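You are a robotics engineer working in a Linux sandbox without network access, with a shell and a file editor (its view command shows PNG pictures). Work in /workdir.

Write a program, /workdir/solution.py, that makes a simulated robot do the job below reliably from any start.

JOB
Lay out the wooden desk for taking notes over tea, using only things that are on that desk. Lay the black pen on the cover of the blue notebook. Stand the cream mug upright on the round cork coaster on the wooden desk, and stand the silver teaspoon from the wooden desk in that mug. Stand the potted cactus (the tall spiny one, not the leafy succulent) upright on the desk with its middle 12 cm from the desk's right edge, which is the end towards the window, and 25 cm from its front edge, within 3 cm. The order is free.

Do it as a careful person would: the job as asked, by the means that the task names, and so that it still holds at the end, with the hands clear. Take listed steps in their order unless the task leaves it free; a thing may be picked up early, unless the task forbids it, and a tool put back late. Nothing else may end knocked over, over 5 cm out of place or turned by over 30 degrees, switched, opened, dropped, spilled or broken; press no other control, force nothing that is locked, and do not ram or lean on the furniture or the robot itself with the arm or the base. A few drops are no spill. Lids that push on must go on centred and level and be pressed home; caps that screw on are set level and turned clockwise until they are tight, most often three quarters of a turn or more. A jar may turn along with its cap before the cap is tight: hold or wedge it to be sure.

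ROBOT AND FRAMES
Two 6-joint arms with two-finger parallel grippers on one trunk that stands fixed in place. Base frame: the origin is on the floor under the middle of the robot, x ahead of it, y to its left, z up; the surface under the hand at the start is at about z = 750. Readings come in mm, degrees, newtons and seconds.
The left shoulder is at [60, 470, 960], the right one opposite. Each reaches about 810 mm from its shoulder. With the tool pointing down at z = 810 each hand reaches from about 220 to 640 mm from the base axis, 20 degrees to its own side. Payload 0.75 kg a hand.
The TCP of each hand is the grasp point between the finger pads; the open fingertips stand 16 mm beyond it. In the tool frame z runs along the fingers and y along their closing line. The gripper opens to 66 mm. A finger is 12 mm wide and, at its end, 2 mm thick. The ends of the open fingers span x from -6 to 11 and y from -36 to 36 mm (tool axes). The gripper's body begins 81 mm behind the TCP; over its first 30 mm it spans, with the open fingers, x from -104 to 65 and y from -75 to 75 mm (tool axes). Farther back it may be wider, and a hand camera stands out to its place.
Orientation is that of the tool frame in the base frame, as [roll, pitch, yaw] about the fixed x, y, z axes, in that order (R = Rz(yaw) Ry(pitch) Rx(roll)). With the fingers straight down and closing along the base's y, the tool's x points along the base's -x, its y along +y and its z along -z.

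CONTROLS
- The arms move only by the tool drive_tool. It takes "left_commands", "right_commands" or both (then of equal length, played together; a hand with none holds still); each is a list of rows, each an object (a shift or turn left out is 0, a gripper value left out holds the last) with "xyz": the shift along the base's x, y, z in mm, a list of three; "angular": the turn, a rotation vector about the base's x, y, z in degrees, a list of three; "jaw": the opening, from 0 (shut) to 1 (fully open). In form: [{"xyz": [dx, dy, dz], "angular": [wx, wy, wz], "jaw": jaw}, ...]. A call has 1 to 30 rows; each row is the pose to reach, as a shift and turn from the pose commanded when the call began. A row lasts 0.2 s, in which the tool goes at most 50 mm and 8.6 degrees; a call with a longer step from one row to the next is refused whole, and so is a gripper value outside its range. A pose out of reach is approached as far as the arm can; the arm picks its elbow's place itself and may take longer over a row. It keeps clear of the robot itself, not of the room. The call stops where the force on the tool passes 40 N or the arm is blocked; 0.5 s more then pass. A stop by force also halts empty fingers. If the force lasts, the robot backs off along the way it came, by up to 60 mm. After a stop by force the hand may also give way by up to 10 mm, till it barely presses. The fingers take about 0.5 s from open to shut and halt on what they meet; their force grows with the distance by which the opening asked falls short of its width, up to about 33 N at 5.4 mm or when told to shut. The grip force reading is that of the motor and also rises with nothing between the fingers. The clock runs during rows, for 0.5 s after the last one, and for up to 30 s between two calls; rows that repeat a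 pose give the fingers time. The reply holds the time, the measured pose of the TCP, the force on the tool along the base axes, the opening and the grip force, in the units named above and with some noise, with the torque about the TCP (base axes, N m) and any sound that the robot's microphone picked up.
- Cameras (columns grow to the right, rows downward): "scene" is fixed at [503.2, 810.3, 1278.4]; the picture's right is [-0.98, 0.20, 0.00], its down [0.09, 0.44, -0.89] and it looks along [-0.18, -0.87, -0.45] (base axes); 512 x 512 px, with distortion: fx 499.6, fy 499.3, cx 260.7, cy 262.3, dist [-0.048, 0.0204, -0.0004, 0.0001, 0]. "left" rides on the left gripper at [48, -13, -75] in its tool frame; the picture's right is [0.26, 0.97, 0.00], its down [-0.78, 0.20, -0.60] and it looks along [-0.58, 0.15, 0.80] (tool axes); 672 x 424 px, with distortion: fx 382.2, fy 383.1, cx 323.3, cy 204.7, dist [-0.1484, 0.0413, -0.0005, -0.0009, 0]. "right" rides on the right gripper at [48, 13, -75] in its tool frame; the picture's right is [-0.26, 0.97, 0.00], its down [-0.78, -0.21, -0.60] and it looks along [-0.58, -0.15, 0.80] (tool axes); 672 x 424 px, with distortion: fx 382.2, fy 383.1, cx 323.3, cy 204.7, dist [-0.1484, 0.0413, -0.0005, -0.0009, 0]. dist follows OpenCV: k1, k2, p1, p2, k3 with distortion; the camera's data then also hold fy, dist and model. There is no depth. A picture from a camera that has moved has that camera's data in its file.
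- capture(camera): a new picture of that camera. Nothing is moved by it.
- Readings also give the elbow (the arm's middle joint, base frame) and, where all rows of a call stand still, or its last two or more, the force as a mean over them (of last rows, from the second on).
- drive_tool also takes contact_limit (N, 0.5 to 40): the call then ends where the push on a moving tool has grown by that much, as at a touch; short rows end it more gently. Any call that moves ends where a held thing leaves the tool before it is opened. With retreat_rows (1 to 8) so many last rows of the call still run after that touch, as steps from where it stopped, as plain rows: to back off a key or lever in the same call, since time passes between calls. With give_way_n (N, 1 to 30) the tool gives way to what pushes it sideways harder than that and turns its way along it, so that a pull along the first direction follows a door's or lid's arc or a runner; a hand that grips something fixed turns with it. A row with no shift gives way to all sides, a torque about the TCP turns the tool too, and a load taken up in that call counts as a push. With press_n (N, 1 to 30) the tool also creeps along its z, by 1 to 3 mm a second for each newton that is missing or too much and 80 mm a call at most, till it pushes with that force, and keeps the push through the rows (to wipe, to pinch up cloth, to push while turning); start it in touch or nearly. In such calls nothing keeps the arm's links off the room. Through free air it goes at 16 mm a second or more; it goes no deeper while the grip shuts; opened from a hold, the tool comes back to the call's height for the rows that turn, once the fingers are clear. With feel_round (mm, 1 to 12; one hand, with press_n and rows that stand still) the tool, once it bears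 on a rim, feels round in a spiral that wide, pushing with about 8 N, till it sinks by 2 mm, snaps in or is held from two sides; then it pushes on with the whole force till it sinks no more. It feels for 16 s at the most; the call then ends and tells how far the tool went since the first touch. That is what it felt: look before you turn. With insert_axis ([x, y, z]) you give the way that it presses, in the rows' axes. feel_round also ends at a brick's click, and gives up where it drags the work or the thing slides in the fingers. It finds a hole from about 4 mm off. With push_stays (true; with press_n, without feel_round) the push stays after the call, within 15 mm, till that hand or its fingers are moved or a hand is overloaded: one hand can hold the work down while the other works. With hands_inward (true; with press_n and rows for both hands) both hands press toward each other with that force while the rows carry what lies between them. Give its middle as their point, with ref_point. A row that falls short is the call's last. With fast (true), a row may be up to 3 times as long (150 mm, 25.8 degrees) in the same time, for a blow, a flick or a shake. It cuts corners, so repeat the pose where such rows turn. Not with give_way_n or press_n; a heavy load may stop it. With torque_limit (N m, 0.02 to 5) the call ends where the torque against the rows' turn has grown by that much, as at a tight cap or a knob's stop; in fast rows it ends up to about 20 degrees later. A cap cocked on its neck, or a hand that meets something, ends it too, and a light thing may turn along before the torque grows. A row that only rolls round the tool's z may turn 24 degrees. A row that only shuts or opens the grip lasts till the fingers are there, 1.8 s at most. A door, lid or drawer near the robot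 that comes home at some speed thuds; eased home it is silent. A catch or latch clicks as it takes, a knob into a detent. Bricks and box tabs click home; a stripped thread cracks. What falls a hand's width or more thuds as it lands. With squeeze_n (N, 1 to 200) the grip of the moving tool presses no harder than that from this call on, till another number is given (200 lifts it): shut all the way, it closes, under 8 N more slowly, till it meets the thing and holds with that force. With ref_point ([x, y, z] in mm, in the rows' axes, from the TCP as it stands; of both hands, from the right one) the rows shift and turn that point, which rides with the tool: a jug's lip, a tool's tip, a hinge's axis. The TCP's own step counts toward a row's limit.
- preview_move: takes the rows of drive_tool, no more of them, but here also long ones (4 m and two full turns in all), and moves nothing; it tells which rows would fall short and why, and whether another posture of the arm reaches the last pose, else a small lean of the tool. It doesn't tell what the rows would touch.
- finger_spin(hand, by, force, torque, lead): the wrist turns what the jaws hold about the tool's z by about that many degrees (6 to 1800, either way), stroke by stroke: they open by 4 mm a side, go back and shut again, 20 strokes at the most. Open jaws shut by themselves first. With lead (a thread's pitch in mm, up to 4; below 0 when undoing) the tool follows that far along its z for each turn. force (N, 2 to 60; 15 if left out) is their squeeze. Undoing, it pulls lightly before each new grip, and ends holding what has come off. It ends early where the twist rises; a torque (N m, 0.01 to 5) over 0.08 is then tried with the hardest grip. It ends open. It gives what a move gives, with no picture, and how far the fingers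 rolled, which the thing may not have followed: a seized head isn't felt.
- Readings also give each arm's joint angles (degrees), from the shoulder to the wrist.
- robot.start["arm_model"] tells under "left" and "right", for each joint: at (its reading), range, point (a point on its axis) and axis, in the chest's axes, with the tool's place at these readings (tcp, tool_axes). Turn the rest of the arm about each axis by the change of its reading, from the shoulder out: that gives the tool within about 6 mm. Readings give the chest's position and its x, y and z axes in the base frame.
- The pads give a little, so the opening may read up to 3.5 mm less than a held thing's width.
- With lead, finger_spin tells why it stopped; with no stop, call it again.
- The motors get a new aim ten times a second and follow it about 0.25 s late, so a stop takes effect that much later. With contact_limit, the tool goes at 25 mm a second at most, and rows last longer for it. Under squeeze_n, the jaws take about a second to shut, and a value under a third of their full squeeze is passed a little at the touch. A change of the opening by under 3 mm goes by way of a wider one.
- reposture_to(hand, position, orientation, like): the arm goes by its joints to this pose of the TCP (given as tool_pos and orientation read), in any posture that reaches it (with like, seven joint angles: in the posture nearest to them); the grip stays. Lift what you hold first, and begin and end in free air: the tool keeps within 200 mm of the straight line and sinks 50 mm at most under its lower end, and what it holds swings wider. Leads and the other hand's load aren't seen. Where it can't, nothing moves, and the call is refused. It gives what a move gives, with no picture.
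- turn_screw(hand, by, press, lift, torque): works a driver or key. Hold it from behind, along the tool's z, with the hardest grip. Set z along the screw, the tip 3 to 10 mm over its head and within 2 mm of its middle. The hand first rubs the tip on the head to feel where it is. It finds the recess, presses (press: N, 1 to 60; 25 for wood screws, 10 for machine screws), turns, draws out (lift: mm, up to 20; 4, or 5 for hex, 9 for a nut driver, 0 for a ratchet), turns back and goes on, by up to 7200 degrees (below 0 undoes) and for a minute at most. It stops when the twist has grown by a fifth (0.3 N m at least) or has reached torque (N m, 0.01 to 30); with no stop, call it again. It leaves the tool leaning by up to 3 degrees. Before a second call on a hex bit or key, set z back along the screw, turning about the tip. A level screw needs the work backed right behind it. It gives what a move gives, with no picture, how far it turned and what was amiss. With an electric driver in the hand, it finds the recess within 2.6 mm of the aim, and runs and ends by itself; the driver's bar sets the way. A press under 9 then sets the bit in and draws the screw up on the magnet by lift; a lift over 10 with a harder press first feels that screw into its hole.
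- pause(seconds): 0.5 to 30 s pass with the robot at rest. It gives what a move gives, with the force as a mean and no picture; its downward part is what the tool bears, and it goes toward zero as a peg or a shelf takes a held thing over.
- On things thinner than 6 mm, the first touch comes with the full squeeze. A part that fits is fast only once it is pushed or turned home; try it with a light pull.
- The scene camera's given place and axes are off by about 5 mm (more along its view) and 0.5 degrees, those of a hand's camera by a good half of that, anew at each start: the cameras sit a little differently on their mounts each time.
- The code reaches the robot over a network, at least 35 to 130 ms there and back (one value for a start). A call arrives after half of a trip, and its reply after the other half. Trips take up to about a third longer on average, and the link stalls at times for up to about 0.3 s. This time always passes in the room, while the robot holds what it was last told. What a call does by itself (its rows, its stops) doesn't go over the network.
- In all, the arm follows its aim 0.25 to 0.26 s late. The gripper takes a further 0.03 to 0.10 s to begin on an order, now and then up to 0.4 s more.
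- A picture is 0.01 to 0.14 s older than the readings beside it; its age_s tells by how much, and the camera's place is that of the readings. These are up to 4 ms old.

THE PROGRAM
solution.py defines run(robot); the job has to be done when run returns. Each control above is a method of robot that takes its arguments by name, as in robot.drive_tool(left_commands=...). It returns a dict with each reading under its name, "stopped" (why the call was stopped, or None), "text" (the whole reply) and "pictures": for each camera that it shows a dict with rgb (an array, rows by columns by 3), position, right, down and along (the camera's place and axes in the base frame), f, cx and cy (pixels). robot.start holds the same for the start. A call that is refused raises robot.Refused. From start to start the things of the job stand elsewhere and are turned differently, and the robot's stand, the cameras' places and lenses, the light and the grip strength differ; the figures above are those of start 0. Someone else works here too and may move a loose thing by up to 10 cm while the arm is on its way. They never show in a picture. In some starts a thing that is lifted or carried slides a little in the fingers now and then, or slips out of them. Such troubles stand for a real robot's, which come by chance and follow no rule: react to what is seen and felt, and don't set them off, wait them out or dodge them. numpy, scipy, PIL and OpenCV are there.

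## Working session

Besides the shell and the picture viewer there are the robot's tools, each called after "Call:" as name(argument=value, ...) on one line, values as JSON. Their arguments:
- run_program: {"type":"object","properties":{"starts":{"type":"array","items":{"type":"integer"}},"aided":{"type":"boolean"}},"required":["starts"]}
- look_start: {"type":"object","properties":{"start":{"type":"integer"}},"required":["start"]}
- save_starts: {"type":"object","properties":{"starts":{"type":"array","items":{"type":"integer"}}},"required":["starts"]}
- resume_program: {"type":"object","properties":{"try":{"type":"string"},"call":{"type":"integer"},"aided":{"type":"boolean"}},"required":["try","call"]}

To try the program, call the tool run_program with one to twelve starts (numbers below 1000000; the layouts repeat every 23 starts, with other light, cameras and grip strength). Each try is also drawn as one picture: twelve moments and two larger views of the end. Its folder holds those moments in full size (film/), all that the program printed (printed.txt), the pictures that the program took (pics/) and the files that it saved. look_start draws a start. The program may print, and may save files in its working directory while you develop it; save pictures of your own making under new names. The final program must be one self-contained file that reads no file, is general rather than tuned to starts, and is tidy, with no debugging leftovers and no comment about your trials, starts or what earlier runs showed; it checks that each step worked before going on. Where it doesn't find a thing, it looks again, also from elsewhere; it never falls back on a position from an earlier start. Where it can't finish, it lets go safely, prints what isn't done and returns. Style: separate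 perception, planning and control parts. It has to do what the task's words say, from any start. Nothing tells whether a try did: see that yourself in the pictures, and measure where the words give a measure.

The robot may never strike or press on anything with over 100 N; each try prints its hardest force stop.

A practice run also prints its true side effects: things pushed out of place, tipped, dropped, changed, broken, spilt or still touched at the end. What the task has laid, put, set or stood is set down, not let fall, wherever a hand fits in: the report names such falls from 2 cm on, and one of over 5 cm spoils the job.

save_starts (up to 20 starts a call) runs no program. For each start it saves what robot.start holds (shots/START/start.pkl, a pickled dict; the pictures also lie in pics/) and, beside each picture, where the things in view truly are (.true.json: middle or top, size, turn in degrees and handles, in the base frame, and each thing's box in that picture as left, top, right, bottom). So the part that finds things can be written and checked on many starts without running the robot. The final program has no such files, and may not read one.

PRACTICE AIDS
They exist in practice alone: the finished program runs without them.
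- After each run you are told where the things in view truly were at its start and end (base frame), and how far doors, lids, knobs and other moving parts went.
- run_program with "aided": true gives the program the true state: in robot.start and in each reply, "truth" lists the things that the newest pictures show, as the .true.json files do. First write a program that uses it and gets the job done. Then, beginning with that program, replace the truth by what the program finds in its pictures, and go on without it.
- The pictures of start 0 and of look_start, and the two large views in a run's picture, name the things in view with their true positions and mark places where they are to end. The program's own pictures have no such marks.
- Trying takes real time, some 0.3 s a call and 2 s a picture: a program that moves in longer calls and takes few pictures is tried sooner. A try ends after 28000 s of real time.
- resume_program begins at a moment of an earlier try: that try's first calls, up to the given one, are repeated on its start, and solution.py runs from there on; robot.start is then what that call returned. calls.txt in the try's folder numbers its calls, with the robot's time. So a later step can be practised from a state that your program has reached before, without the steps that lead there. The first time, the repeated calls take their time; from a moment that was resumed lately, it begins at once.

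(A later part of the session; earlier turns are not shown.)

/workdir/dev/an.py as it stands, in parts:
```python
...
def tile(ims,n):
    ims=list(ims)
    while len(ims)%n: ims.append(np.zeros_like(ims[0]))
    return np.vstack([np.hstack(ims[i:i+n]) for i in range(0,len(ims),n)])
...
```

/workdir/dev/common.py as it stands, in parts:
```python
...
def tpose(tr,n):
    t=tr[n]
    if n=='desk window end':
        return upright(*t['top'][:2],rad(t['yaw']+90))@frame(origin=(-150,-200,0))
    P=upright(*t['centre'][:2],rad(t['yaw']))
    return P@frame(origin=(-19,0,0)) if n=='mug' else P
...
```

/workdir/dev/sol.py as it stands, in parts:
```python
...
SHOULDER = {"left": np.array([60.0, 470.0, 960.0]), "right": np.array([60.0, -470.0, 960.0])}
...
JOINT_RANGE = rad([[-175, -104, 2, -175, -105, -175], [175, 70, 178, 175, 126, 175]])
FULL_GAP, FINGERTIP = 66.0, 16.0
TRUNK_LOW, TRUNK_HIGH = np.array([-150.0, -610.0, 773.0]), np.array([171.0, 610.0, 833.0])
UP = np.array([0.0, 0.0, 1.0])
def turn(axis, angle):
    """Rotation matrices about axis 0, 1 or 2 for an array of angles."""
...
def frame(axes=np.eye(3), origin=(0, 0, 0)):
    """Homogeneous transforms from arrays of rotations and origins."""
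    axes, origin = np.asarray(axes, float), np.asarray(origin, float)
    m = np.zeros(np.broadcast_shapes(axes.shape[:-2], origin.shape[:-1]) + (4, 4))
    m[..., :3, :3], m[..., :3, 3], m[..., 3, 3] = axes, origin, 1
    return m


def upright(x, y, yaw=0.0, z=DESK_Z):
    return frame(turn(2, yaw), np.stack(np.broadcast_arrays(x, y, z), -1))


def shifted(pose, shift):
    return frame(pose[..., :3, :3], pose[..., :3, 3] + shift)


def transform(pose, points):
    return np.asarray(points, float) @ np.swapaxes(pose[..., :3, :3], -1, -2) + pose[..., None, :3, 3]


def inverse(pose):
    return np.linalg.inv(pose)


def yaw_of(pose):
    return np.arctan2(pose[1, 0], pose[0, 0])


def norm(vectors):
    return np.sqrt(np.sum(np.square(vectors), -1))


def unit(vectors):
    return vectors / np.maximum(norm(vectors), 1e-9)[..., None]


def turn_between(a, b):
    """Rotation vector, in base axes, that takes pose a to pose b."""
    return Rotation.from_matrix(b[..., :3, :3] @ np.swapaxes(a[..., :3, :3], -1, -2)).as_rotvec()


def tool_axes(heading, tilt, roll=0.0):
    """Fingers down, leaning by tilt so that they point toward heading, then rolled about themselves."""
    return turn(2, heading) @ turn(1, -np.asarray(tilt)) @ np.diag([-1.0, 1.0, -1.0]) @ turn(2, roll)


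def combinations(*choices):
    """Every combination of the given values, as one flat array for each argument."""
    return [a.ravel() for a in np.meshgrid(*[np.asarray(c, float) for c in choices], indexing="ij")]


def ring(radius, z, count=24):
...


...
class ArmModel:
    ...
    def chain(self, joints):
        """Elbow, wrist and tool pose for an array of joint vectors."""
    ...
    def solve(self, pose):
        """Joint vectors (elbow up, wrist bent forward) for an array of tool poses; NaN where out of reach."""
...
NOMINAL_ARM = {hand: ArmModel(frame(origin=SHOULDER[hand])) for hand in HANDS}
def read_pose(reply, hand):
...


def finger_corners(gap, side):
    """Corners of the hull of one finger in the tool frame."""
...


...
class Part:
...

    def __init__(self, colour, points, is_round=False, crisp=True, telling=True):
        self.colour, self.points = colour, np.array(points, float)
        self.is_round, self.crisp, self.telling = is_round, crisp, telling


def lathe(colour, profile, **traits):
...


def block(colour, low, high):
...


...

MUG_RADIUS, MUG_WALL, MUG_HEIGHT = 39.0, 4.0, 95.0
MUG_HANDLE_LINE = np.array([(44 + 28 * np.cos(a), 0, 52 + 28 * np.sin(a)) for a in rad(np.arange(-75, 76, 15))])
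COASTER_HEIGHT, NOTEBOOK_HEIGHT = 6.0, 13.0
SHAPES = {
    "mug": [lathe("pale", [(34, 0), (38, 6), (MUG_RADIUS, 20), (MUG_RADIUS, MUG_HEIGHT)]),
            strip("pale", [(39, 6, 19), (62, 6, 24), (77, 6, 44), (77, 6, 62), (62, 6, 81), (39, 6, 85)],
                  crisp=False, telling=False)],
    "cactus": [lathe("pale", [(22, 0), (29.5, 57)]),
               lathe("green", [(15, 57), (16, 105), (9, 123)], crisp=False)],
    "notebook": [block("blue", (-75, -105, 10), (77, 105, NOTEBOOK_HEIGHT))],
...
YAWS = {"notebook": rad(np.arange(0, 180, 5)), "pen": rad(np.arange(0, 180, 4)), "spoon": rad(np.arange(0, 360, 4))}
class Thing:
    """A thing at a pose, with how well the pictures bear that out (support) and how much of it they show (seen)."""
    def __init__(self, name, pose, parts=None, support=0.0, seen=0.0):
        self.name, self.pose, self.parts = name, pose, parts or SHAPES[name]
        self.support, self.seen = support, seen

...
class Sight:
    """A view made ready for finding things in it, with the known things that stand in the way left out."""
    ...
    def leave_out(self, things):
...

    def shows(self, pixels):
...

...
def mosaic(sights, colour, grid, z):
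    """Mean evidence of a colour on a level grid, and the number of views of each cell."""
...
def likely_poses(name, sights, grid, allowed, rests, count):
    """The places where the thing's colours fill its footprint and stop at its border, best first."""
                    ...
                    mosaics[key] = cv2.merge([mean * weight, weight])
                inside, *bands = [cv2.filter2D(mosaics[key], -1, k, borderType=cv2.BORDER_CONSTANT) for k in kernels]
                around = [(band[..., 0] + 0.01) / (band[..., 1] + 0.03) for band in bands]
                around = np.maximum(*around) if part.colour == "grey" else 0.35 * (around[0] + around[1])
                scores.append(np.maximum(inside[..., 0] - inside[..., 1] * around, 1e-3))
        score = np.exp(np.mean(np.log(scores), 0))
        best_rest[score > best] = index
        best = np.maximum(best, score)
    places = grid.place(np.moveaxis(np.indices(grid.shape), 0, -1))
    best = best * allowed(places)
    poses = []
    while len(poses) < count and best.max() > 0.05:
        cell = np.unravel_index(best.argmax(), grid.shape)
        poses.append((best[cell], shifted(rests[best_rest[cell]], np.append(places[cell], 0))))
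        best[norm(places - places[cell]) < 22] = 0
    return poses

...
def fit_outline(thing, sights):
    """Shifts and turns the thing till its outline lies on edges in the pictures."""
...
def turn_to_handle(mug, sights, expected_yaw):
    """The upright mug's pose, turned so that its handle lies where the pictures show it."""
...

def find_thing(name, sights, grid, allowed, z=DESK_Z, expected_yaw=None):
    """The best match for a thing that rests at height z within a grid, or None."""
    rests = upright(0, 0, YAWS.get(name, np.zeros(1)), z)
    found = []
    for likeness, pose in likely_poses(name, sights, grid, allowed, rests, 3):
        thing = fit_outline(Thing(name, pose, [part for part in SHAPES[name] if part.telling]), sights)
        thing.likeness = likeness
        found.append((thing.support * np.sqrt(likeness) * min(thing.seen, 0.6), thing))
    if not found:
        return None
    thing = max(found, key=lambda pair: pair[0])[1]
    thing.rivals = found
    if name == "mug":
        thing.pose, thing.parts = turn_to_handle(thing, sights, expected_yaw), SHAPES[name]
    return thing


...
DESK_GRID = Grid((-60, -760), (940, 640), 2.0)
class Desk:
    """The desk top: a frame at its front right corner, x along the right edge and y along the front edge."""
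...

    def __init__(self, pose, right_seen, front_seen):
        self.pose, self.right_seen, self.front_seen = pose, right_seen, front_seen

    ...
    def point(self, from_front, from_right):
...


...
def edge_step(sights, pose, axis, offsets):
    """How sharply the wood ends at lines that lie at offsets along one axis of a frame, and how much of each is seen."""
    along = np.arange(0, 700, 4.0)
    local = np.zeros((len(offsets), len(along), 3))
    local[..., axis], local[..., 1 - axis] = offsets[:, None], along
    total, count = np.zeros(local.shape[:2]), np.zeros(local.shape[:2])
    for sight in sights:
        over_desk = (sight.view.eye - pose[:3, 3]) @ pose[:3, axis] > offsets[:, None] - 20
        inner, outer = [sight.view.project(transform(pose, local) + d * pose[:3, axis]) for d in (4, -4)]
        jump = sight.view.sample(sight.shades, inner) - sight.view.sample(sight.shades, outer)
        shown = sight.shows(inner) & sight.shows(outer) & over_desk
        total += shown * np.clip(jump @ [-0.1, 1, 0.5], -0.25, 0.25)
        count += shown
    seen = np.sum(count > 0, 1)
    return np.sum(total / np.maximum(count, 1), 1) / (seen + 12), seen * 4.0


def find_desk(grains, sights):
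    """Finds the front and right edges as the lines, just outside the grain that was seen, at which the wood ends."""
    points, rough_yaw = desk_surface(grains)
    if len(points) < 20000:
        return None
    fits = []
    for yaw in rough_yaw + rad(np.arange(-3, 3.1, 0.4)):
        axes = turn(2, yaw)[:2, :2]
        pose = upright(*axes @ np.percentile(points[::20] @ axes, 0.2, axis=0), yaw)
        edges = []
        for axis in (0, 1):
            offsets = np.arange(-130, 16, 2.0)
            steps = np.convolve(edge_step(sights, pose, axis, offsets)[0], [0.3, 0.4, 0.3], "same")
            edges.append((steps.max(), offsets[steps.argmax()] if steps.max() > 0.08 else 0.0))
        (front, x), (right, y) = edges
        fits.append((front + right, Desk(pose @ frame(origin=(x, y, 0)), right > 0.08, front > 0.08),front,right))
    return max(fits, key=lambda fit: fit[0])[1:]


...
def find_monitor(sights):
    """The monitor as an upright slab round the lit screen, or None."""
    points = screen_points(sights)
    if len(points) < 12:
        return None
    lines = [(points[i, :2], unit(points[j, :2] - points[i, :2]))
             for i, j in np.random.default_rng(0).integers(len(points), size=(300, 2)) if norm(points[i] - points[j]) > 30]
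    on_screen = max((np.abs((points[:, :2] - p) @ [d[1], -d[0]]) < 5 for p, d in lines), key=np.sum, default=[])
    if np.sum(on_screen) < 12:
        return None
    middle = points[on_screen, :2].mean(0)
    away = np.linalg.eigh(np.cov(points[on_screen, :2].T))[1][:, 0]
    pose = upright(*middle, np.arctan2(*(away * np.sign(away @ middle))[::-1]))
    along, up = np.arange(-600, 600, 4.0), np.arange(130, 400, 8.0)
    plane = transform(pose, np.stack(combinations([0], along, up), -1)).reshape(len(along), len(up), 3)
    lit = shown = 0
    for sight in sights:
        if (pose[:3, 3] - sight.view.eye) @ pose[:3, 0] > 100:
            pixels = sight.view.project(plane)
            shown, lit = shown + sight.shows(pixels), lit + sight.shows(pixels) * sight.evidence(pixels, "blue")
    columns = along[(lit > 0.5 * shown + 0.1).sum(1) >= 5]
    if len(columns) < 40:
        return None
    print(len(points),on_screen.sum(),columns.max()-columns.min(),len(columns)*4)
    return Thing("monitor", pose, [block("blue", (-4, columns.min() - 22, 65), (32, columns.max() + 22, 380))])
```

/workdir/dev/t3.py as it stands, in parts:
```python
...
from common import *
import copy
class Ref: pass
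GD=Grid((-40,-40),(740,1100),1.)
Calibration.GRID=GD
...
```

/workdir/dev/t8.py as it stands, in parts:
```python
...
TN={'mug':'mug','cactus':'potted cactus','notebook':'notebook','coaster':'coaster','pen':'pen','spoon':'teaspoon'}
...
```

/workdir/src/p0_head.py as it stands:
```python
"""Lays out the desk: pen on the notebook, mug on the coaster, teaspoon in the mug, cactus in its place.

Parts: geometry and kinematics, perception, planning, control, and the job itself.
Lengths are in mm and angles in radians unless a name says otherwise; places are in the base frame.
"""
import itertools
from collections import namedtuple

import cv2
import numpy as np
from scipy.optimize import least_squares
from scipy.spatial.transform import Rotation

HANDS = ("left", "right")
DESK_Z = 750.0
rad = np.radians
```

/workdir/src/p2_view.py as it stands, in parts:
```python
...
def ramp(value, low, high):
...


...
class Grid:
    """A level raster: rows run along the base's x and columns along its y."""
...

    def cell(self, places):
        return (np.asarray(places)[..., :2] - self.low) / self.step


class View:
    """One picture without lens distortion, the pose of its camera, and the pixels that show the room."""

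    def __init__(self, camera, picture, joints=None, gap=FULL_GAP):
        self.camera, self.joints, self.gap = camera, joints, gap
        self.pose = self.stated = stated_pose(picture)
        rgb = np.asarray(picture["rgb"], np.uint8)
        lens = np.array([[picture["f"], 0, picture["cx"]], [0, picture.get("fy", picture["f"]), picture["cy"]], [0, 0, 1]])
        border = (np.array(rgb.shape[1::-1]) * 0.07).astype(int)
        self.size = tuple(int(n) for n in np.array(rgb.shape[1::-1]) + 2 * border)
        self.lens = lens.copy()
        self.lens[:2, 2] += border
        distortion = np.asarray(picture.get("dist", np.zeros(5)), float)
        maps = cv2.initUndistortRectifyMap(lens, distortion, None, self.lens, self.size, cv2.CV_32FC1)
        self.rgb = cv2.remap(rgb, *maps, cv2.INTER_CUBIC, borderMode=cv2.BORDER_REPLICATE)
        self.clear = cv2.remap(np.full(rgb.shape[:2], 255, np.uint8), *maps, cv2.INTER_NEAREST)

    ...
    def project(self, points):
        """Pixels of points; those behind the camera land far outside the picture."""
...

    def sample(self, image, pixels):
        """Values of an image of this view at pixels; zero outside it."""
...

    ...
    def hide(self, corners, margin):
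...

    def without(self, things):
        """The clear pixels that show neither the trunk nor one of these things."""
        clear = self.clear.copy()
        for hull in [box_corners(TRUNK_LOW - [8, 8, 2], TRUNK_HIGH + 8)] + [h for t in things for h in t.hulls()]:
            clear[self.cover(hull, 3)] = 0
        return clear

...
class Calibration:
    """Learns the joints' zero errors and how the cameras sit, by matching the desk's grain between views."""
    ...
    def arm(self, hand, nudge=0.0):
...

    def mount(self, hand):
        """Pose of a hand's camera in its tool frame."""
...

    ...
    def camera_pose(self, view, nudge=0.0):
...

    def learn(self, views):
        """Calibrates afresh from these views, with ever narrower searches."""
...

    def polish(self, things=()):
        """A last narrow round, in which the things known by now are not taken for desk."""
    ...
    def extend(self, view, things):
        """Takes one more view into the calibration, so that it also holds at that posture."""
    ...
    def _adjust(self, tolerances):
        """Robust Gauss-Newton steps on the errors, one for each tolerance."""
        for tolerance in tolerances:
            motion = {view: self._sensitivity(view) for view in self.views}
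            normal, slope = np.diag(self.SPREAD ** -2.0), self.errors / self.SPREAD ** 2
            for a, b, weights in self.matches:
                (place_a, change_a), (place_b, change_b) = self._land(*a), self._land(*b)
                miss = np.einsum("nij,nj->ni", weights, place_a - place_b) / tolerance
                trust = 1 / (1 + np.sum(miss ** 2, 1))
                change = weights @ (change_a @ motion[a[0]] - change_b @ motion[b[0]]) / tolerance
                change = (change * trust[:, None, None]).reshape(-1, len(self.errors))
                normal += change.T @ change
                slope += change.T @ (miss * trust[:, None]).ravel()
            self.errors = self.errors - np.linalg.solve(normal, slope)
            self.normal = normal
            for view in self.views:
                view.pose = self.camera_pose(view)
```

```bash
cd /workdir && python3 - <<'E'
s=open('src/p3_things.py').read()
a=s.index('def find_thing')
s=s[:a]+'''def candidates(name, sights, grid, allowed, z=DESK_Z, expected=None):
    """Matches for a thing that rests at height z within a grid, best first."""
    poses = likely_poses(name, sights, grid, allowed, upright(0, 0, YAWS.get(name, np.zeros(1)), z), 3)
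    if expected is not None:
        poses.append((0.25, expected))
    found = []
    for likeness, pose in poses:
        thing = fit_outline(Thing(name, pose, [part for part in SHAPES[name] if part.telling]), sights)
        if name == "mug":
            thing.pose = turn_to_handle(thing, sights, None if expected is None else yaw_of(expected))
        thing.parts, thing.score = SHAPES[name], thing.support * np.sqrt(likeness) * min(thing.seen / 0.6, 1)
        found.append(thing)
    return sorted(found, key=lambda thing: -thing.score)


def spoon_poses_in(mug, headings, leans, tip_offsets, tip_height):
    """Poses of the spoon with its bowl down in the mug, the bowl's tip off the middle toward heading."""
    axes = turn(2, headings) @ turn(1, np.pi / 2 - leans)
    tips = mug.place + turn(2, headings)[..., 0] * tip_offsets[:, None] + tip_height * UP
    return frame(axes, tips) @ frame(origin=-SPOON_TIP)


def find_spoon_in(mug, sights):
    """The spoon, where a thin line rises out of the mug in the pictures; else None."""
    poses = spoon_poses_in(mug, *combinations(rad(np.arange(0, 360, 3)), rad(np.arange(14, 41, 2)), (5, 15, 25)), MUG_FLOOR)
    line = transform(poses, [(x, 0, 4) for x in range(-66, -15, 5)])
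    total, count = 0.0, 0.0
    for sight in sights:
        view = sight.view
        across = unit(np.cross(poses[:, None, :3, 0], line - view.eye))
        pixels = [view.project(line + d * across) for d in (0, -8, 8)]
        middle, left, right = [view.sample(sight.shades, p) / [0.3, 0.07, 0.12] for p in pixels]
        ridge = np.maximum(np.sum((middle - left) * (middle - right), -1), 0)
        shown = sight.shows(pixels[1]) & sight.shows(pixels[2])
        total, count = total + np.sum(shown * ridge / (1 + ridge), 1), count + shown.sum(1)
    votes = total / (count + 3)
    return Thing("spoon", poses[np.argmax(votes)], support=votes.max(), seen=count[np.argmax(votes)] / line.shape[1])


'''
s=s.replace("MUG_RADIUS, MUG_WALL, MUG_HEIGHT = 39.0, 4.0, 95.0","MUG_RADIUS, MUG_WALL, MUG_FLOOR, MUG_HEIGHT = 39.0, 4.0, 7.0, 95.0\nSPOON_TIP = np.array([70.0, 0.0, 9.0])")
s=s.replace("self.support, self.seen = support, seen","self.support, self.seen, self.score = support, seen, 0.0")
open('src/p3_things.py','w').write(s)

s=open('src/p2_view.py').read()
s=s.replace('''    def without(self''','''    def hide_spheres(self, spheres):
        seen = transform(inverse(self.pose), spheres[:, :3])
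        for pixel, centre, radius in zip(self.project(spheres[:, :3]), seen, spheres[:, 3] + 6):
            if centre[2] > max(radius, 0.4 * norm(centre)):
                size = self.lens[0, 0] * radius * norm(centre) / centre[2] ** 2
                cv2.circle(self.clear, (int(pixel[0]), int(pixel[1])), int(size), 0, -1)

    def without(self''')
open('src/p2_view.py','w').write(s)

s=open('src/p4_room.py').read()
s=s.replace("    print(len(points),on_screen.sum(),columns.max()-columns.min(),len(columns)*4)\n","")
s=s.replace("[-0.1, 1, 0.5]","[-0.15, 1, 0.5]")
s=s.replace('''        fits.append((front + right, Desk(pose @ frame(origin=(x, y, 0)), right > 0.08, front > 0.08),front,right))
    return max(fits, key=lambda fit: fit[0])[1:]''','''        fits.append((front + right, pose @ frame(origin=(x, y, 0)), (front, right)))
    _, pose, steps = max(fits, key=lambda fit: fit[0])
    note("desk", pose[:2, 3], np.degrees(yaw_of(pose)), steps)
    beyond = [edge_step(sights, pose, axis, np.array([-28.0]))[1][0] for axis in (0, 1)]
    return Desk(pose, [step > 0.05 and length > 80 for step, length in zip(steps, beyond)])''')
s=s.replace("steps.max() > 0.08","steps.max() > 0.05")
s=s.replace('''    def __init__(self, pose, right_seen, front_seen):
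        self.pose, self.right_seen, self.front_seen = pose, right_seen, front_seen''','''    def __init__(self, pose, edges_seen):
        self.pose, self.edges_seen = pose, edges_seen''')
s=s.replace('''    if len(columns) < 40:''','''    if len(columns) < 90:''')
s+='''def clutter_distances(sights, desk):
    """For each cell of the desk grid, the distance to the nearest part of the desk that something unknown covers."""
    wood, views = mosaic(sights, "wood", DESK_GRID, DESK_Z)
    covered = np.uint8((wood < 0.03) & (views > 0) & desk.holds(DESK_GRID.places()))
    covered = cv2.morphologyEx(covered, cv2.MORPH_OPEN, np.ones((15, 15), np.uint8))
    return cv2.distanceTransform(1 - covered, cv2.DIST_L2, 5) * DESK_GRID.step


class Scene:
    """What is known of the desk and the things on it; it is kept up to date from pictures."""

    GOOD_SCORE = 0.3

    def __init__(self):
        self.desk = self.monitor = self.clutter = None
        self.things = {}

    def fixtures(self):
        return [self.monitor] if self.monitor else []

    def surface_under(self, name, place):
        """Height of what a thing rests on at a place."""
        notebook, coaster = self.things.get("notebook"), self.things.get("coaster")
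        if notebook and name != "notebook" and (np.abs(transform(inverse(notebook.pose), [place])[0, :2]) < (77, 105)).all():
            return DESK_Z + NOTEBOOK_HEIGHT
        if coaster and name not in ("coaster", "notebook") and norm((place - coaster.place)[:2]) < 50:
            return DESK_Z + COASTER_HEIGHT
        return DESK_Z

    def spoon_stands(self):
        return "spoon" in self.things and self.things["spoon"].pose[2, 0] < -0.5

    def _prepare(self, sights, name):
        """Leaves out of the sights whatever could hide the named thing or be taken for it."""
        others = [thing for other, thing in self.things.items() if other not in (name, "notebook", "coaster")]
        for sight in sights:
            sight.leave_out(others + self.fixtures())

    def _search_desk(self, name, sights):
        self._prepare(sights, name)
        grid = Grid((150, -620), (860, 480), 2.0 if name in ("pen", "spoon") else 3.0)
        found = candidates(name, sights, grid, self.desk.holds)
        note("search", name, [(t.place.round(), round(t.score, 2), round(t.support, 2), round(t.seen, 2)) for t in found])
        return [thing for thing in found if thing.score > self.GOOD_SCORE]

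    def take_stock(self, sights):
        """Searches the whole desk for the things that are not known."""
        for name in ("mug", "cactus", "notebook", "coaster"):
            if name not in self.things:
                self.things.update({name: thing for thing in self._search_desk(name, sights)[:1]})
        thin = [self._search_desk(name, sights) + [None] for name in ("pen", "spoon") if name not in self.things]
        choices = [[thing for thing in choice if thing] for choice in itertools.product(*thin)]
        apart = [c for c in choices if len(c) < 2 or abs(transform(inverse(c[0].pose), [c[1].place])[0, 1]) > 8
                 or norm(c[0].place - c[1].place) > 70]
        self.things.update({thing.name: thing for thing in max(apart, key=lambda c: sum(thing.score for thing in c))})

    def map_clutter(self, sights):
        for sight in sights:
            sight.leave_out(list(self.things.values()) + self.fixtures())
        self.clutter = clutter_distances(sights, self.desk)

    def relocate(self, name, sights, reach=125):
        """Looks for a thing round its last known place; tells whether it was found."""
        last = self.things[name]
        if name == "spoon" and self.spoon_stands():
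            return self._relocate_standing_spoon(sights)
        self._prepare(sights, name)
        half = reach + np.abs(last.parts[0].points[:, :2]).max() + 25
        grid, z = Grid(last.place[:2] - half, last.place[:2] + half, 2.0), last.place[2]

        def allowed(places):
            return self.desk.holds(places) & (norm(places - last.place[:2]) < reach)

        for _ in range(2):
            found = candidates(name, sights, grid, allowed, z, last.pose)
            note("relocate", name, last.place.round(), [(t.place.round(1), round(t.score, 2), round(t.support, 2), round(t.seen, 2)) for t in found])
            found = [thing for thing in found if thing.score > self.GOOD_SCORE
                     or norm(thing.place - last.place) < 12 and thing.support > 0.5 and thing.seen > 0.25]
            if not found:
                return False
            z = self.surface_under(name, found[0].place)
            if abs(z - found[0].place[2]) < 1:
                break
        self.things[name] = found[0]
        return True

    def _relocate_standing_spoon(self, sights):
        for sight in sights:
            sight.leave_out(self.fixtures())
        spoon = find_spoon_in(self.things["mug"], sights)
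        note("standing spoon", spoon.place, spoon.support, spoon.seen)
        if spoon.support > 0.4:
            self.things["spoon"] = spoon
        return spoon.support > 0.4

    def gone_from_place(self, names, sights):
        """Those of the things that the pictures show not to be where they were."""
        gone = []
        for name in names:
            if name == "spoon" and self.spoon_stands():
                continue
            self._prepare(sights, name)
            fit = fit_outline(self.things[name], sights)
            if fit.seen > 0.6 and fit.support < 0.33:
                note("gone", name, fit.support, fit.seen)
                gone.append(name)
        return gone


'''
open('src/p4_room.py','w').write(s)
s=open('src/p2_view.py').read()
s=s.replace('''    def cell(self''','''    def places(self):
        return self.place(np.moveaxis(np.indices(self.shape), 0, -1))

    def cell(self''')
s=s.replace("def __init__(self, camera, picture, joints=None, gap=FULL_GAP):\n        self.camera, self.joints, self.gap = camera, joints, gap","def __init__(self, camera, picture):\n        self.camera, self.joints = camera, None")
open('src/p2_view.py','w').write(s)
s=open('src/p3_things.py').read()
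s=s.replace("grid.place(np.moveaxis(np.indices(grid.shape), 0, -1))","grid.places()")
open('src/p3_things.py','w').write(s)
E
cat > src/p5_plan.py <<'E'
# ======================================================================================================
# Planning: free space, ways through it, places to look from
# ======================================================================================================

ALOFT_Z = DESK_Z + 150
BODY_SPHERES = np.array([(x, y, -89, 15) for x in (-9, 9) for y in (-62, -31, 0, 31, 62)]
                        + [(50, y, -81, 16) for y in (-13, 13)] + [(-85, y, -118, 27) for y in (-8, 8)]
                        + [(-52, 0, -120, 20), (-16, 0, -118, 28), (0, 0, -145, 34), (0, 0, -175, 34), (0, 0, -200, 38)], float)
FINGER_SPHERES = 24


def other_hand(hand):
    return HANDS[1 - HANDS.index(hand)]


def hand_spheres(gap):
    """The fingers and then the rest of the hand as spheres (x, y, z, radius) in the tool frame."""
    z, edge, side = combinations((15, 5, -9, -27, -47, -67), (0, 1), (-1, 1))
    share = np.minimum((FINGERTIP - z) / 63, 1)
    radius = 1 + 13 * share
    x = np.where(edge, 8 + 7 * share, -1 - 12 * share)
    return np.vstack([np.stack([x, side * (gap / 2 + radius), z, radius], -1), BODY_SPHERES])


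def arm_spheres(model, joints, gap=FULL_GAP):
    """The hand and the forearm as spheres in the base frame, for an array of joint vectors."""
    elbow, wrist, tool = model.chain(joints)
    hand, shares = hand_spheres(gap), np.linspace(0.17, 1, 6)[:, None]
    centres = np.concatenate([transform(tool, hand[:, :3]), wrist[..., None, :] + shares * (elbow - wrist)[..., None, :]], -2)
    radii = np.broadcast_to(np.r_[hand[:, 3], [40] * len(shares)], centres.shape[:-1])
    return np.concatenate([centres, radii[..., None]], -1)


def body_points(name):
    """Points that fill a thing, in its own frame."""
    clouds = []
    for part in SHAPES[name]:
        low, high = part.points.min(0), part.points.max(0)
        if part.is_round:
            clouds += [ring(high[0], z, 12) for z in np.linspace(low[2], high[2], 3)]
        else:
            clouds.append(np.stack(combinations(*[np.linspace(a, b, int((b - a) / 25) + 2) for a, b in zip(low, high)]), -1))
    return np.vstack(clouds)


def slab_distance(sideways, upward):
    return np.hypot(np.maximum(sideways, 0), np.maximum(upward, 0)) + np.minimum(np.maximum(sideways, upward), 0)


def part_distance(points, pose, part):
    """Distance of points from the box or cylinder round a part."""
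    low, high = part.points.min(0), part.points.max(0)
    local = np.abs((points - pose[:3, 3]) @ pose[:3, :3] - (low + high) / 2)
    x, y, z = np.moveaxis(local - (high - low) / 2, -1, 0)
    return slab_distance(norm(local[..., :2]) - high[0] if part.is_round else slab_distance(x, y), z) - part.fringe


def workable(joints, margin=rad(4)):
    """Whether joint vectors keep off the joints' stops, the stretched elbow and the straight wrist."""
    low = np.maximum(JOINT_RANGE[0], rad([-120, -104, 27, -175, 11, -175]))
    with np.errstate(invalid="ignore"):
        return ((joints > low + margin) & (joints < JOINT_RANGE[1] - margin)).all(-1)


def travel(a, b):
    return norm((a - b) * [1.5, 1.5, 1.2, 0.8, 0.8, 0.5])


def joint_line(start, end):
    return np.linspace(start, end, int(np.abs(end - start).max() / rad(1.5)) + 2)


def pose_line(start, end):
    spin = turn_between(start, end)
    shares = np.linspace(0, 1, int(max(norm(end[:3, 3] - start[:3, 3]) / 6, norm(spin) / rad(2))) + 2)[:, None]
    return frame(Rotation.from_rotvec(shares * spin).as_matrix() @ start[:3, :3],
                 start[:3, 3] + shares * (end[:3, 3] - start[:3, 3]))


TRUNK = [Thing("trunk", np.eye(4), [block("grey", TRUNK_LOW, TRUNK_HIGH)])] + [
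    Thing("trunk", upright(*SHOULDER[hand][:2]), [lathe("grey", [(100, 83), (100, 105)]), lathe("grey", [(75, 83), (75, 290)])])
    for hand in HANDS]
Load = namedtuple("Load", "name pose")


class Space:
    """The room that one arm has: the desk, all that stands on it, the trunk and the other arm."""

    def __init__(self, hand, model, scene, others, load=None):
        self.hand, self.model, self.scene, self.others, self.load = hand, model, scene, others, load
        self.obstacles = TRUNK + scene.fixtures() + list(scene.things.values())
        if scene.monitor is None:
            self.obstacles.append(Thing("unseen", np.eye(4), [block("grey", (540, -900, 0), (1500, 900, 1300))]))

    def _distances(self, points):
        """For each piece of the surroundings, its name and the distance of the points from it."""
        yield "desk", points[..., 2] - DESK_Z
        if self.scene.clutter is not None:
            cells = np.clip(DESK_GRID.cell(points), 0, np.array(DESK_GRID.shape) - 1).astype(int)
            yield "clutter", slab_distance(self.scene.clutter[cells[..., 0], cells[..., 1]], points[..., 2] - DESK_Z - 48)
        for thing in self.obstacles:
            for index, part in enumerate(thing.parts):
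                yield (thing.name, index), part_distance(points, thing.pose, part)

    @staticmethod
    def _sphere_distance(points, spheres):
        squares = np.sum(points ** 2, -1)[..., None] + np.sum(spheres[:, :3] ** 2, -1) - 2 * points @ spheres[:, :3].T
        return np.min(np.sqrt(np.maximum(squares, 0)) - spheres[:, 3], -1)

    def clearance(self, joints, gap=FULL_GAP, touch=(), load=None):
        """Least free distance round the arm and its load; the fingers and the load may meet what is named in touch."""
        load, good = load or self.load, workable(joints, rad(1))
        spheres = arm_spheres(self.model, np.where(good[..., None], joints, 0), gap)
        points, radii = spheres[..., :3], spheres[..., 3]
        body = slice(FINGER_SPHERES, radii.shape[-1])
        least = np.min(self._sphere_distance(points[..., ::2, :], self.others) - radii[..., ::2], -1) - 35
        if load:
            carried = transform(self.model.pose(np.nan_to_num(joints)) @ load.pose, body_points(load.name))
            points, radii = np.concatenate([points, carried], -2), np.concatenate([radii, 0 * carried[..., 0]], -1)
        for name, distance in self._distances(points):
            if not (load and name[0] == load.name):
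                free = distance - radii
                least = np.minimum(least, np.min(free[..., body] if name in touch or name[0] in touch else free, -1))
        return np.where(good, least, -np.inf)

    def straight(self, start, pose):
        """Joint path on which the tool goes straight to a pose, or None."""
        return self.through(pose_line(self.model.pose(start), pose))

    def through(self, poses):
        path = self.model.solve(poses)
        return path if workable(path, rad(-2)).all() and np.abs(np.diff(path, axis=0)).max() < rad(14) else None

    def is_free(self, path, gap, margin=18.0):
        """Whether a path keeps the margin, or as much of it as its tight ends allow."""
        if path is None:
            return False
        free = self.clearance(path, gap)
        gone = np.r_[0, np.cumsum(norm(np.diff(self.model.pose(path)[:, :3, 3], axis=0)))]
        needed = np.minimum(free[0] + 0.12 * gone, free[-1] + 0.12 * (gone[-1] - gone)) - 4
        return bool(np.all(free >= np.minimum(needed, margin)))

    def _lowest(self, joints, gap):
        spheres = arm_spheres(self.model, joints, gap)
        lowest = np.min(spheres[..., 2] - spheres[..., 3], -1)
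        if self.load:
            carried = transform(self.model.pose(joints) @ self.load.pose, body_points(self.load.name))
            lowest = np.minimum(lowest, carried[..., 2].min(-1))
        return lowest

    def climb(self, joints, gap, height=ALOFT_Z):
        """Joint path that takes the hand above a height without turning it, or None."""
        rise, pose = height - self._lowest(joints, gap), self.model.pose(joints)
        if rise < 5:
            return joints[None]
        inward = unit((SHOULDER[self.hand] - pose[:3, 3]) * [1, 1, 0])
        for aside in [np.zeros(3), 30 * inward, 70 * inward, *ring(50, 0, 8)]:
            path = self.straight(joints, shifted(pose, rise * UP + aside))
            if self.is_free(path, gap, 10):
                return path
        return None

    def route(self, start, end, gap=FULL_GAP, height=ALOFT_Z):
        """Joint path that climbs to a height, crosses and comes down again, or None."""
        up, down = self.climb(start, gap, height), self.climb(end, gap, height)
        up, down = start[None] if up is None else up, end[None] if down is None else down
        a, b, random = up[-1], down[-1], np.random.default_rng(0)
        tucks = [rad([0, -t, t * bend, 0, 0, 0]) for t in (0, 6, 14, 25, 40) for bend in (0, 0.8)]
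        detours = [(tuck, tuck) for tuck in tucks[1:]] + list(rad(random.normal([0, -15, 5, 0, 0, 0], 20, (60, 2, 6))))
        for first, second in detours:
            stops = [a, 0.75 * a + 0.25 * b + first, 0.25 * a + 0.75 * b + second, b]
            path = np.vstack([joint_line(p, q) for p, q in zip(stops, stops[1:])])
            lowest = self._lowest(path, gap)
            if lowest.min() > min(height, lowest[0], lowest[-1]) - 12 and self.is_free(path, gap, 25):
                return np.vstack([up, path, down[::-1]])
        return None

    def level_route(self, start, end, gap):
        """Joint path on which the tool only turns about the vertical, as low as is safe, or None."""
        first, last = self.model.pose(start), self.model.pose(end)
        yaw = yaw_of(last @ inverse(first))
        inward = unit((SHOULDER[self.hand] - (first[:3, 3] + last[:3, 3]) / 2) * [1, 1, 0])
        shares = np.linspace(0, 1, 70)
        bulge = np.minimum(np.minimum(shares, 1 - shares) * 4, 1)[:, None]
        for rise, aside, spin in itertools.product((0, 40, 85, 125), (0, 60, -60, 130, -130), (yaw, yaw - 2 * np.pi * np.sign(yaw))):
            for turning in (shares, ramp(shares, 0.4, 1), ramp(shares, 0, 0.6)):
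                places = first[:3, 3] + shares[:, None] * (last - first)[:3, 3] + rise * UP + bulge * aside * inward
                across = frame(turn(2, spin * turning) @ first[:3, :3], places)
                path = self.through(np.vstack([pose_line(first, across[0]), across, pose_line(across[-1], last)]))
                if self.is_free(path, gap, 14):
                    return path
        return None

    def viewpoints(self, sample, mount, points, near, distance, elevation, seen_from=(), ignore=(), blockers=None,
                   height=ALOFT_Z):
        """Postures from which the hand's camera shows the points, best first; sample is any view of that camera."""
        random, count, middle = np.random.default_rng(1), 9000, points.mean(0)
        axes = tool_axes(random.uniform(-np.pi, np.pi, count), rad(55) * random.random(count), random.uniform(-np.pi, np.pi, count))
        aims = unit(np.c_[random.uniform(-0.1, 0.1, count), random.uniform(-0.28, 0.12, count), np.ones(count)])
        rays = np.einsum("nij,nj->ni", axes @ mount[:3, :3], aims)
        ranges = distance * random.uniform(0.85, 1.9, count)
        cameras = frame(axes @ mount[:3, :3], middle - rays * ranges[:, None])
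        joints = self.model.solve(cameras @ inverse(mount))
        cost = 2 * ranges / distance + 0.7 * travel(joints, near) + (np.arcsin(-rays[:, 2]) - elevation) ** 2 * 6
        for eye in seen_from:
            cost += 4 * ramp(rays @ unit(middle - eye), 0.75, 1)
        pick = np.flatnonzero(workable(joints, rad(8)))
        pick = pick[self._lowest(joints[pick], FULL_GAP) > height - 5]
        pick = pick[np.argsort(cost[pick])[:900]]
        pick = np.concatenate([some[self.clearance(joints[some]) > 25] for some in np.array_split(pick, 12)])
        if not len(pick):
            return joints[pick]
        shown = sample.sample(sample.clear, sample.project(transform(sample.pose @ inverse(cameras[pick]), points))) > 250
        lines = points[:, None] + (cameras[pick, None, None, :3, 3] - points[:, None]) * np.linspace(0.04, 0.9, 20)[:, None]
        for name, free in self._distances(lines):
            if name not in ("desk", "clutter") and name[0] not in ignore:
                shown &= free.min(-1) > 2
        for line, flags in zip(np.moveaxis(lines, 1, 0), shown.T):
            flags &= self._sphere_distance(line, self.others if blockers is None else blockers).min(-1) > 8
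        order = np.argsort(cost[pick] - 8 * shown.mean(1))
        return joints[pick[order[shown.mean(1)[order] > 0.25]]]


# ======================================================================================================
# Planning: grasps and places
# ======================================================================================================

Options = namedtuple("Options", "poses costs")
Handling = namedtuple("Handling", "open_gap held_gap release_gap back_off lift press touch")
HANDLING = {
    "pen": Handling(28, 10, 24, 65, 30, 2.0, ("desk", "clutter", "pen")),
    "spoon": Handling(24, 6, 20, 65, 30, 3.0, ("desk", "clutter", "spoon")),
    "mug": Handling(30, 8, 26, 65, 25, 0.0, ("desk", "clutter", ("mug", 0))),
    "cactus": Handling(FULL_GAP, 58, FULL_GAP, 65, 25, 0.0, ("desk", "clutter", ("cactus", 0))),
}
Pick = namedtuple("Pick", "hand grasp hover put cost")
Put = namedtuple("Put", "goal release above away cost")


def flat_grasps(thing):
    """Tool poses that pinch a pen or a spoon's handle with the fingertips down on what it lies on."""
    is_spoon = thing.name == "spoon"
    along, tilt, lean, roll = combinations((-52, -44, -36, -28) if is_spoon else (-30, -15, 0, 15, 30),
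                                           rad(np.arange(-40, 41, 10)), rad([-24, -12, 0, 12, 24]), (0, np.pi))
    axes = turn(0, lean) @ tool_axes(0.0, tilt, roll)
    tips = transform(frame(axes), [(-2.1, 0, FINGERTIP), (8.9, 0, FINGERTIP)])
    lowest = tips[np.arange(len(tips)), tips[..., 2].argmin(1)]
    pinch = np.c_[(lowest + tips.mean(1))[:, :2] / 2, lowest[:, 2]]
    origins = np.c_[along, 4 * np.tan(lean), 5 * np.abs(np.sin(lean))] - pinch
    if is_spoon:
        costs = np.abs(along + 40) / 30 + np.abs(tilt - rad(25)) * 1.5 + np.abs(lean) * 10
    else:
        costs = np.abs(along) / 30 + np.abs(tilt) * 2 + np.abs(lean) * 5
    return Options(thing.pose @ frame(axes, origins), costs)


def mug_grasps(mug):
    """Tool poses that pinch the mug's wall from above, leaning along the wall."""
    around, tilt, roll = combinations(rad(np.arange(45, 316, 15)), rad(np.arange(-50, 51, 10)), (0, np.pi))
    axes = tool_axes(np.pi / 2, tilt, roll)
    on_rim = np.c_[np.full(len(tilt), MUG_RADIUS - 3), -7 * np.sin(tilt), np.full(len(tilt), MUG_HEIGHT)]
    poses = frame(turn(2, around)) @ frame(axes, on_rim) @ frame(origin=(-2.5, 0, 16))
    return Options(mug.pose @ poses, tilt ** 2 * 3 + 0.3 * np.abs(np.sin(around)))


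def pot_grasps(cactus):
    """Tool poses that take the cactus by its pot, just under the rim."""
    heading, tilt, roll = combinations(rad(np.arange(0, 360, 10)), rad(np.arange(20, 66, 7.5)), (0, np.pi))
    poses = frame(tool_axes(heading, tilt, roll), cactus.place + 47 * UP) @ frame(origin=(-3, 0, 2))
    return Options(poses, (tilt - rad(42)) ** 2 * 4)


GRASPS = {"pen": flat_grasps, "spoon": flat_grasps, "mug": mug_grasps, "cactus": pot_grasps}
TARGET = {"pen": "notebook", "mug": "coaster", "spoon": "mug", "cactus": None}
CACTUS_FROM_FRONT, CACTUS_FROM_RIGHT = 250.0, 120.0


def final_places(name, scene):
    """The poses in which a thing may be let go to do its part of the job."""
    target, yaws = scene.things.get(TARGET[name]), rad(np.arange(0, 360, 15))
    if name == "pen":
        x, y, yaw = combinations((-30, 0, 30), (0,), yaws)
        overhang = np.abs(x) + 71 * np.abs(np.cos(yaw))
        keep = overhang < 64
        return Options((target.pose @ upright(x, y, yaw, NOTEBOOK_HEIGHT))[keep], (overhang / 60)[keep] ** 2)
    if name == "mug":
        return Options(upright(*target.place[:2], yaws, DESK_Z + COASTER_HEIGHT), np.zeros(len(yaws)))
    if name == "spoon":
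        heading, lean = combinations(yaws, rad([8, 14, 20]))
        return Options(spoon_poses_in(target, heading, lean, 42 * np.tan(lean), MUG_FLOOR + 2), np.abs(lean - rad(18)) * 3)
    x, y, yaw = combinations((-12, 0, 12), (-12, 0, 12), yaws)
    goal = scene.desk.point(CACTUS_FROM_FRONT, CACTUS_FROM_RIGHT)
    return Options(upright(goal[0] + x, goal[1] + y, yaw), np.hypot(x, y) / 3)


def is_done(name, scene):
    """Whether a thing is, as far as is known, where the job wants it."""
    thing, target = scene.things.get(name), scene.things.get(TARGET[name])
    if thing is None or TARGET[name] and target is None:
        return False
    if name == "pen":
        ends = transform(inverse(target.pose) @ thing.pose, [(-66, 0, 0), (66, 0, 0)])
        return bool((np.abs(ends[:, :2]) < (77, 105)).all())
    if name == "spoon":
        return scene.spoon_stands() and norm((thing.place - target.place)[:2]) < MUG_RADIUS
    goal = target.place if target else scene.desk.point(CACTUS_FROM_FRONT, CACTUS_FROM_RIGHT)
    return thing.pose[2, 2] > 0.95 and norm((thing.place - goal)[:2]) < (11 if target else 20)


def tightness(clearance):
    """Cost of passing this close to something."""
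    return np.where(clearance < 3, np.inf, 3 * (1 - np.clip(clearance, 0, 25) / 25) ** 2)


def strain(joints):
    """Cost of postures near the ends of the arm's range."""
    cost = ramp(joints[..., 2], rad(55), rad(30)) + ramp(joints[..., 4], rad(35), rad(14))
    return np.where(workable(joints), np.nan_to_num(cost), np.inf)


def backed_off(poses, distance):
    return poses @ frame(origin=(0, 0, -distance))


def plan_puts(space, name, holds, starts, base_costs, places):
    """Ways to set a thing down, best first, as (index of the hold, Put); holds are its poses in the tool frame."""
    handling, model = HANDLING[name], space.model
    release = places.poses @ inverse(holds)[:, None]
    joints = model.solve(release)
    costs = base_costs[:, None] + places.costs + strain(joints) + 0.5 * np.nan_to_num(travel(joints, starts[:, None]))
    order = np.argsort(costs, axis=None)[:min(np.isfinite(costs).sum(), 2400)]
    into_mug = places.poses[0, 2, 0] < -0.5
    touch = ("desk", ("mug", 0) if into_mug else TARGET[name] if places.poses[0, 2, 3] > DESK_Z + 1 else None)
    for first in range(0, len(order), 400):
        i, j = np.unravel_index(order[first:first + 400], costs.shape)
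        poses, load = release[i, j], Load(name, holds[i])
        if into_mug:
            tips = transform(places.poses[j], [SPOON_TIP])[:, 0]
            above = shifted(poses, space.scene.things["mug"].place + (MUG_HEIGHT + 18) * UP - tips)
            away = shifted(backed_off(poses, 35), 25 * UP)
        else:
            above, away = shifted(poses, handling.lift * UP), backed_off(poses, handling.back_off)
        free = [space.clearance(joints[i, j], handling.release_gap, touch, load),
                space.clearance(model.solve(above), handling.held_gap, touch, load),
                space.without(name).clearance(model.solve(away), FULL_GAP)]
        total = costs[i, j] + tightness(np.min(free, 0)) + strain(model.solve(above)) + 0.5 * strain(model.solve(away))
        for k in np.argsort(total)[:np.isfinite(total).sum()]:
            yield i[k], Put(places.poses[j[k]], poses[k], above[k], away[k], total[k])


def carry_path(space, start, put):
    """Joint path that takes the load to the pose above its place, or None."""
    gap, end = HANDLING[space.load.name].held_gap, space.model.solve(put.above)
    if space.straight(end, put.release) is None:
        return None
    stays_level = (put.above @ inverse(space.model.pose(start)))[2, 2] > 0.96
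    path = space.level_route(start, end, gap) if stays_level else None
    if path is None and space.load.name in ("pen", "spoon"):
        path = space.route(start, end, gap, DESK_Z + 40)
    return path


def plan_pick(space, name, places, near):
    """The best grasp of a thing by one arm from which it can be brought to one of the places, or None."""
    thing, handling, model = space.scene.things[name], HANDLING[name], space.model
    grasps, costs = GRASPS[name](thing)
    stages = [grasps, backed_off(grasps, handling.back_off / 2), backed_off(grasps, handling.back_off),
              shifted(grasps, handling.lift * UP)]
    stages = model.solve(np.array(stages))
    costs = costs + strain(stages).max(0)
    grasps, (at, halfway, hover, lifted), costs = grasps[costs < np.inf], stages[:, costs < np.inf], costs[costs < np.inf]
    if not len(costs):
        return None
    holds = inverse(grasps) @ thing.pose
    touch = handling.touch + (("notebook", "coaster") if thing.place[2] > DESK_Z + 1 else ())
    free = [space.clearance(at, handling.open_gap, touch), space.clearance(halfway, handling.open_gap, touch),
            space.clearance(hover), space.clearance(lifted, handling.held_gap, touch, Load(name, holds))]
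    costs = costs + tightness(np.min(free, 0)) + 0.4 * travel(hover, near)
    failures = np.zeros(len(costs))
    for i, put in plan_puts(space, name, holds, lifted, costs, places):
        if failures[i] >= 3:
            continue
        if space.straight(hover[i], grasps[i]) is not None:
            if carry_path(space.carrying(Load(name, holds[i])), lifted[i], put) is not None:
                return Pick(space.hand, grasps[i], hover[i], put, put.cost)
        failures[i] += 1
        if failures.sum() > 24:
            break
    return None


E
python3 - <<'E'
s=open('/workdir/src/p5_plan.py').read()
s=s.replace('''    def _distances(self''','''    def carrying(self, load):
        space = copy.copy(self)
        space.load = load
        return space

    def without(self, name):
        space = self.carrying(None)
        space.obstacles = [thing for thing in self.obstacles if thing.name != name]
        return space

    def _distances(self''')
open('/workdir/src/p5_plan.py','w').write(s)
s=open('/workdir/src/p0_head.py').read()
s=s.replace("import itertools\n","import copy\nimport itertools\n")
open('/workdir/src/p0_head.py','w').write(s)
s=open('/workdir/src/p3_things.py').read()
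s=s.replace("crisp=True, telling=True):","crisp=True, telling=True, fringe=0.0):").replace("self.is_round, self.crisp, self.telling = is_round, crisp, telling","self.is_round, self.crisp, self.telling, self.fringe = is_round, crisp, telling, fringe")
s=s.replace("(9, 123)], crisp=False)","(9, 123)], crisp=False, fringe=5)")
open('/workdir/src/p3_things.py','w').write(s)
E
cat > src/p6_control.py <<'E'
# ======================================================================================================
# Control
# ======================================================================================================

class Trouble(Exception):
    """A step did not work out."""


class Arms:
    """Drives the soft joints along joint paths, leading each joint by the lag that it has shown in that direction."""

    REST_LAG = rad([0, 0.9, 0.3, 0, 0, 0])
    USUAL_LAG = rad([[-0.2, 0.05, -0.25, -0.3, -0.4, -0.3], [0.2, 2.5, 0.9, 0.3, 0.4, 0.3]])

    def __init__(self, robot):
        self.robot, self.reply = robot, robot.start
        self.commanded = {hand: self.joints(hand) - self.REST_LAG for hand in HANDS}
        self.lag = {hand: self.USUAL_LAG.copy() for hand in HANDS}
        self.unsure = set()

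    def joints(self, hand):
        return NOMINAL_ARM[hand].solve(read_pose(self.reply, hand))

    def gap(self, hand):
        return self.reply[hand + "_finger_gap"]

    def _drive(self, commands, gaps=None, **limits):
        """Sends joint commands as rows, one for each; raises Trouble where the robot stops short."""
        count = max(len(c) for c in commands.values())
        for first in range(0, count, 30):
            rows = {}
            for hand, joints in commands.items():
                joints = joints[np.minimum(np.arange(first, min(first + 30, count)), len(joints) - 1)]
                start, poses = NOMINAL_ARM[hand].pose(self.commanded[hand]), NOMINAL_ARM[hand].pose(joints)
                jaw = {"jaw": float(np.clip(gaps[hand] / FULL_GAP, 0, 1))} if gaps and hand in gaps else {}
                rows[hand + "_commands"] = [{"xyz": (pose - start)[:3, 3].tolist(),
                                             "angular": np.degrees(turn_between(start, pose)).tolist(), **jaw} for pose in poses]
            self.reply = self.robot.drive_tool(**rows, **limits)
            cut_short = self.reply["stopped"] or ("out of reach" in self.reply["text"] and "a pose was out of reach")
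            for hand, joints in commands.items():
                self.commanded[hand] = joints[min(first + 30, len(joints)) - 1]
                if cut_short:
                    self.commanded[hand] = self.joints(hand) - self.REST_LAG
                    self.unsure.add(hand)
            if cut_short:
                note(self.reply["text"])
                raise Trouble(f"the arm stopped: {cut_short}")

    def _commands(self, hand, path, speed):
        """Joint commands, one a row, that take the arm along a path, and the way each joint runs at its end."""
        now = self.joints(hand)
        path = np.vstack([now, path])
        poses = NOMINAL_ARM[hand].pose(path)
        steps = np.max([norm(np.diff(poses[:, :3, 3], axis=0)) / (0.2 * speed),
                        norm(turn_between(poses[:-1], poses[1:])) / rad(7), np.abs(np.diff(path, axis=0)).max(1) / rad(9)], 0)
        clock = np.r_[0, np.cumsum(steps + 1e-9)]
        paces = np.ones(int(np.ceil(clock[-1])) + 1)
        paces[[0, -1]] = 0.5
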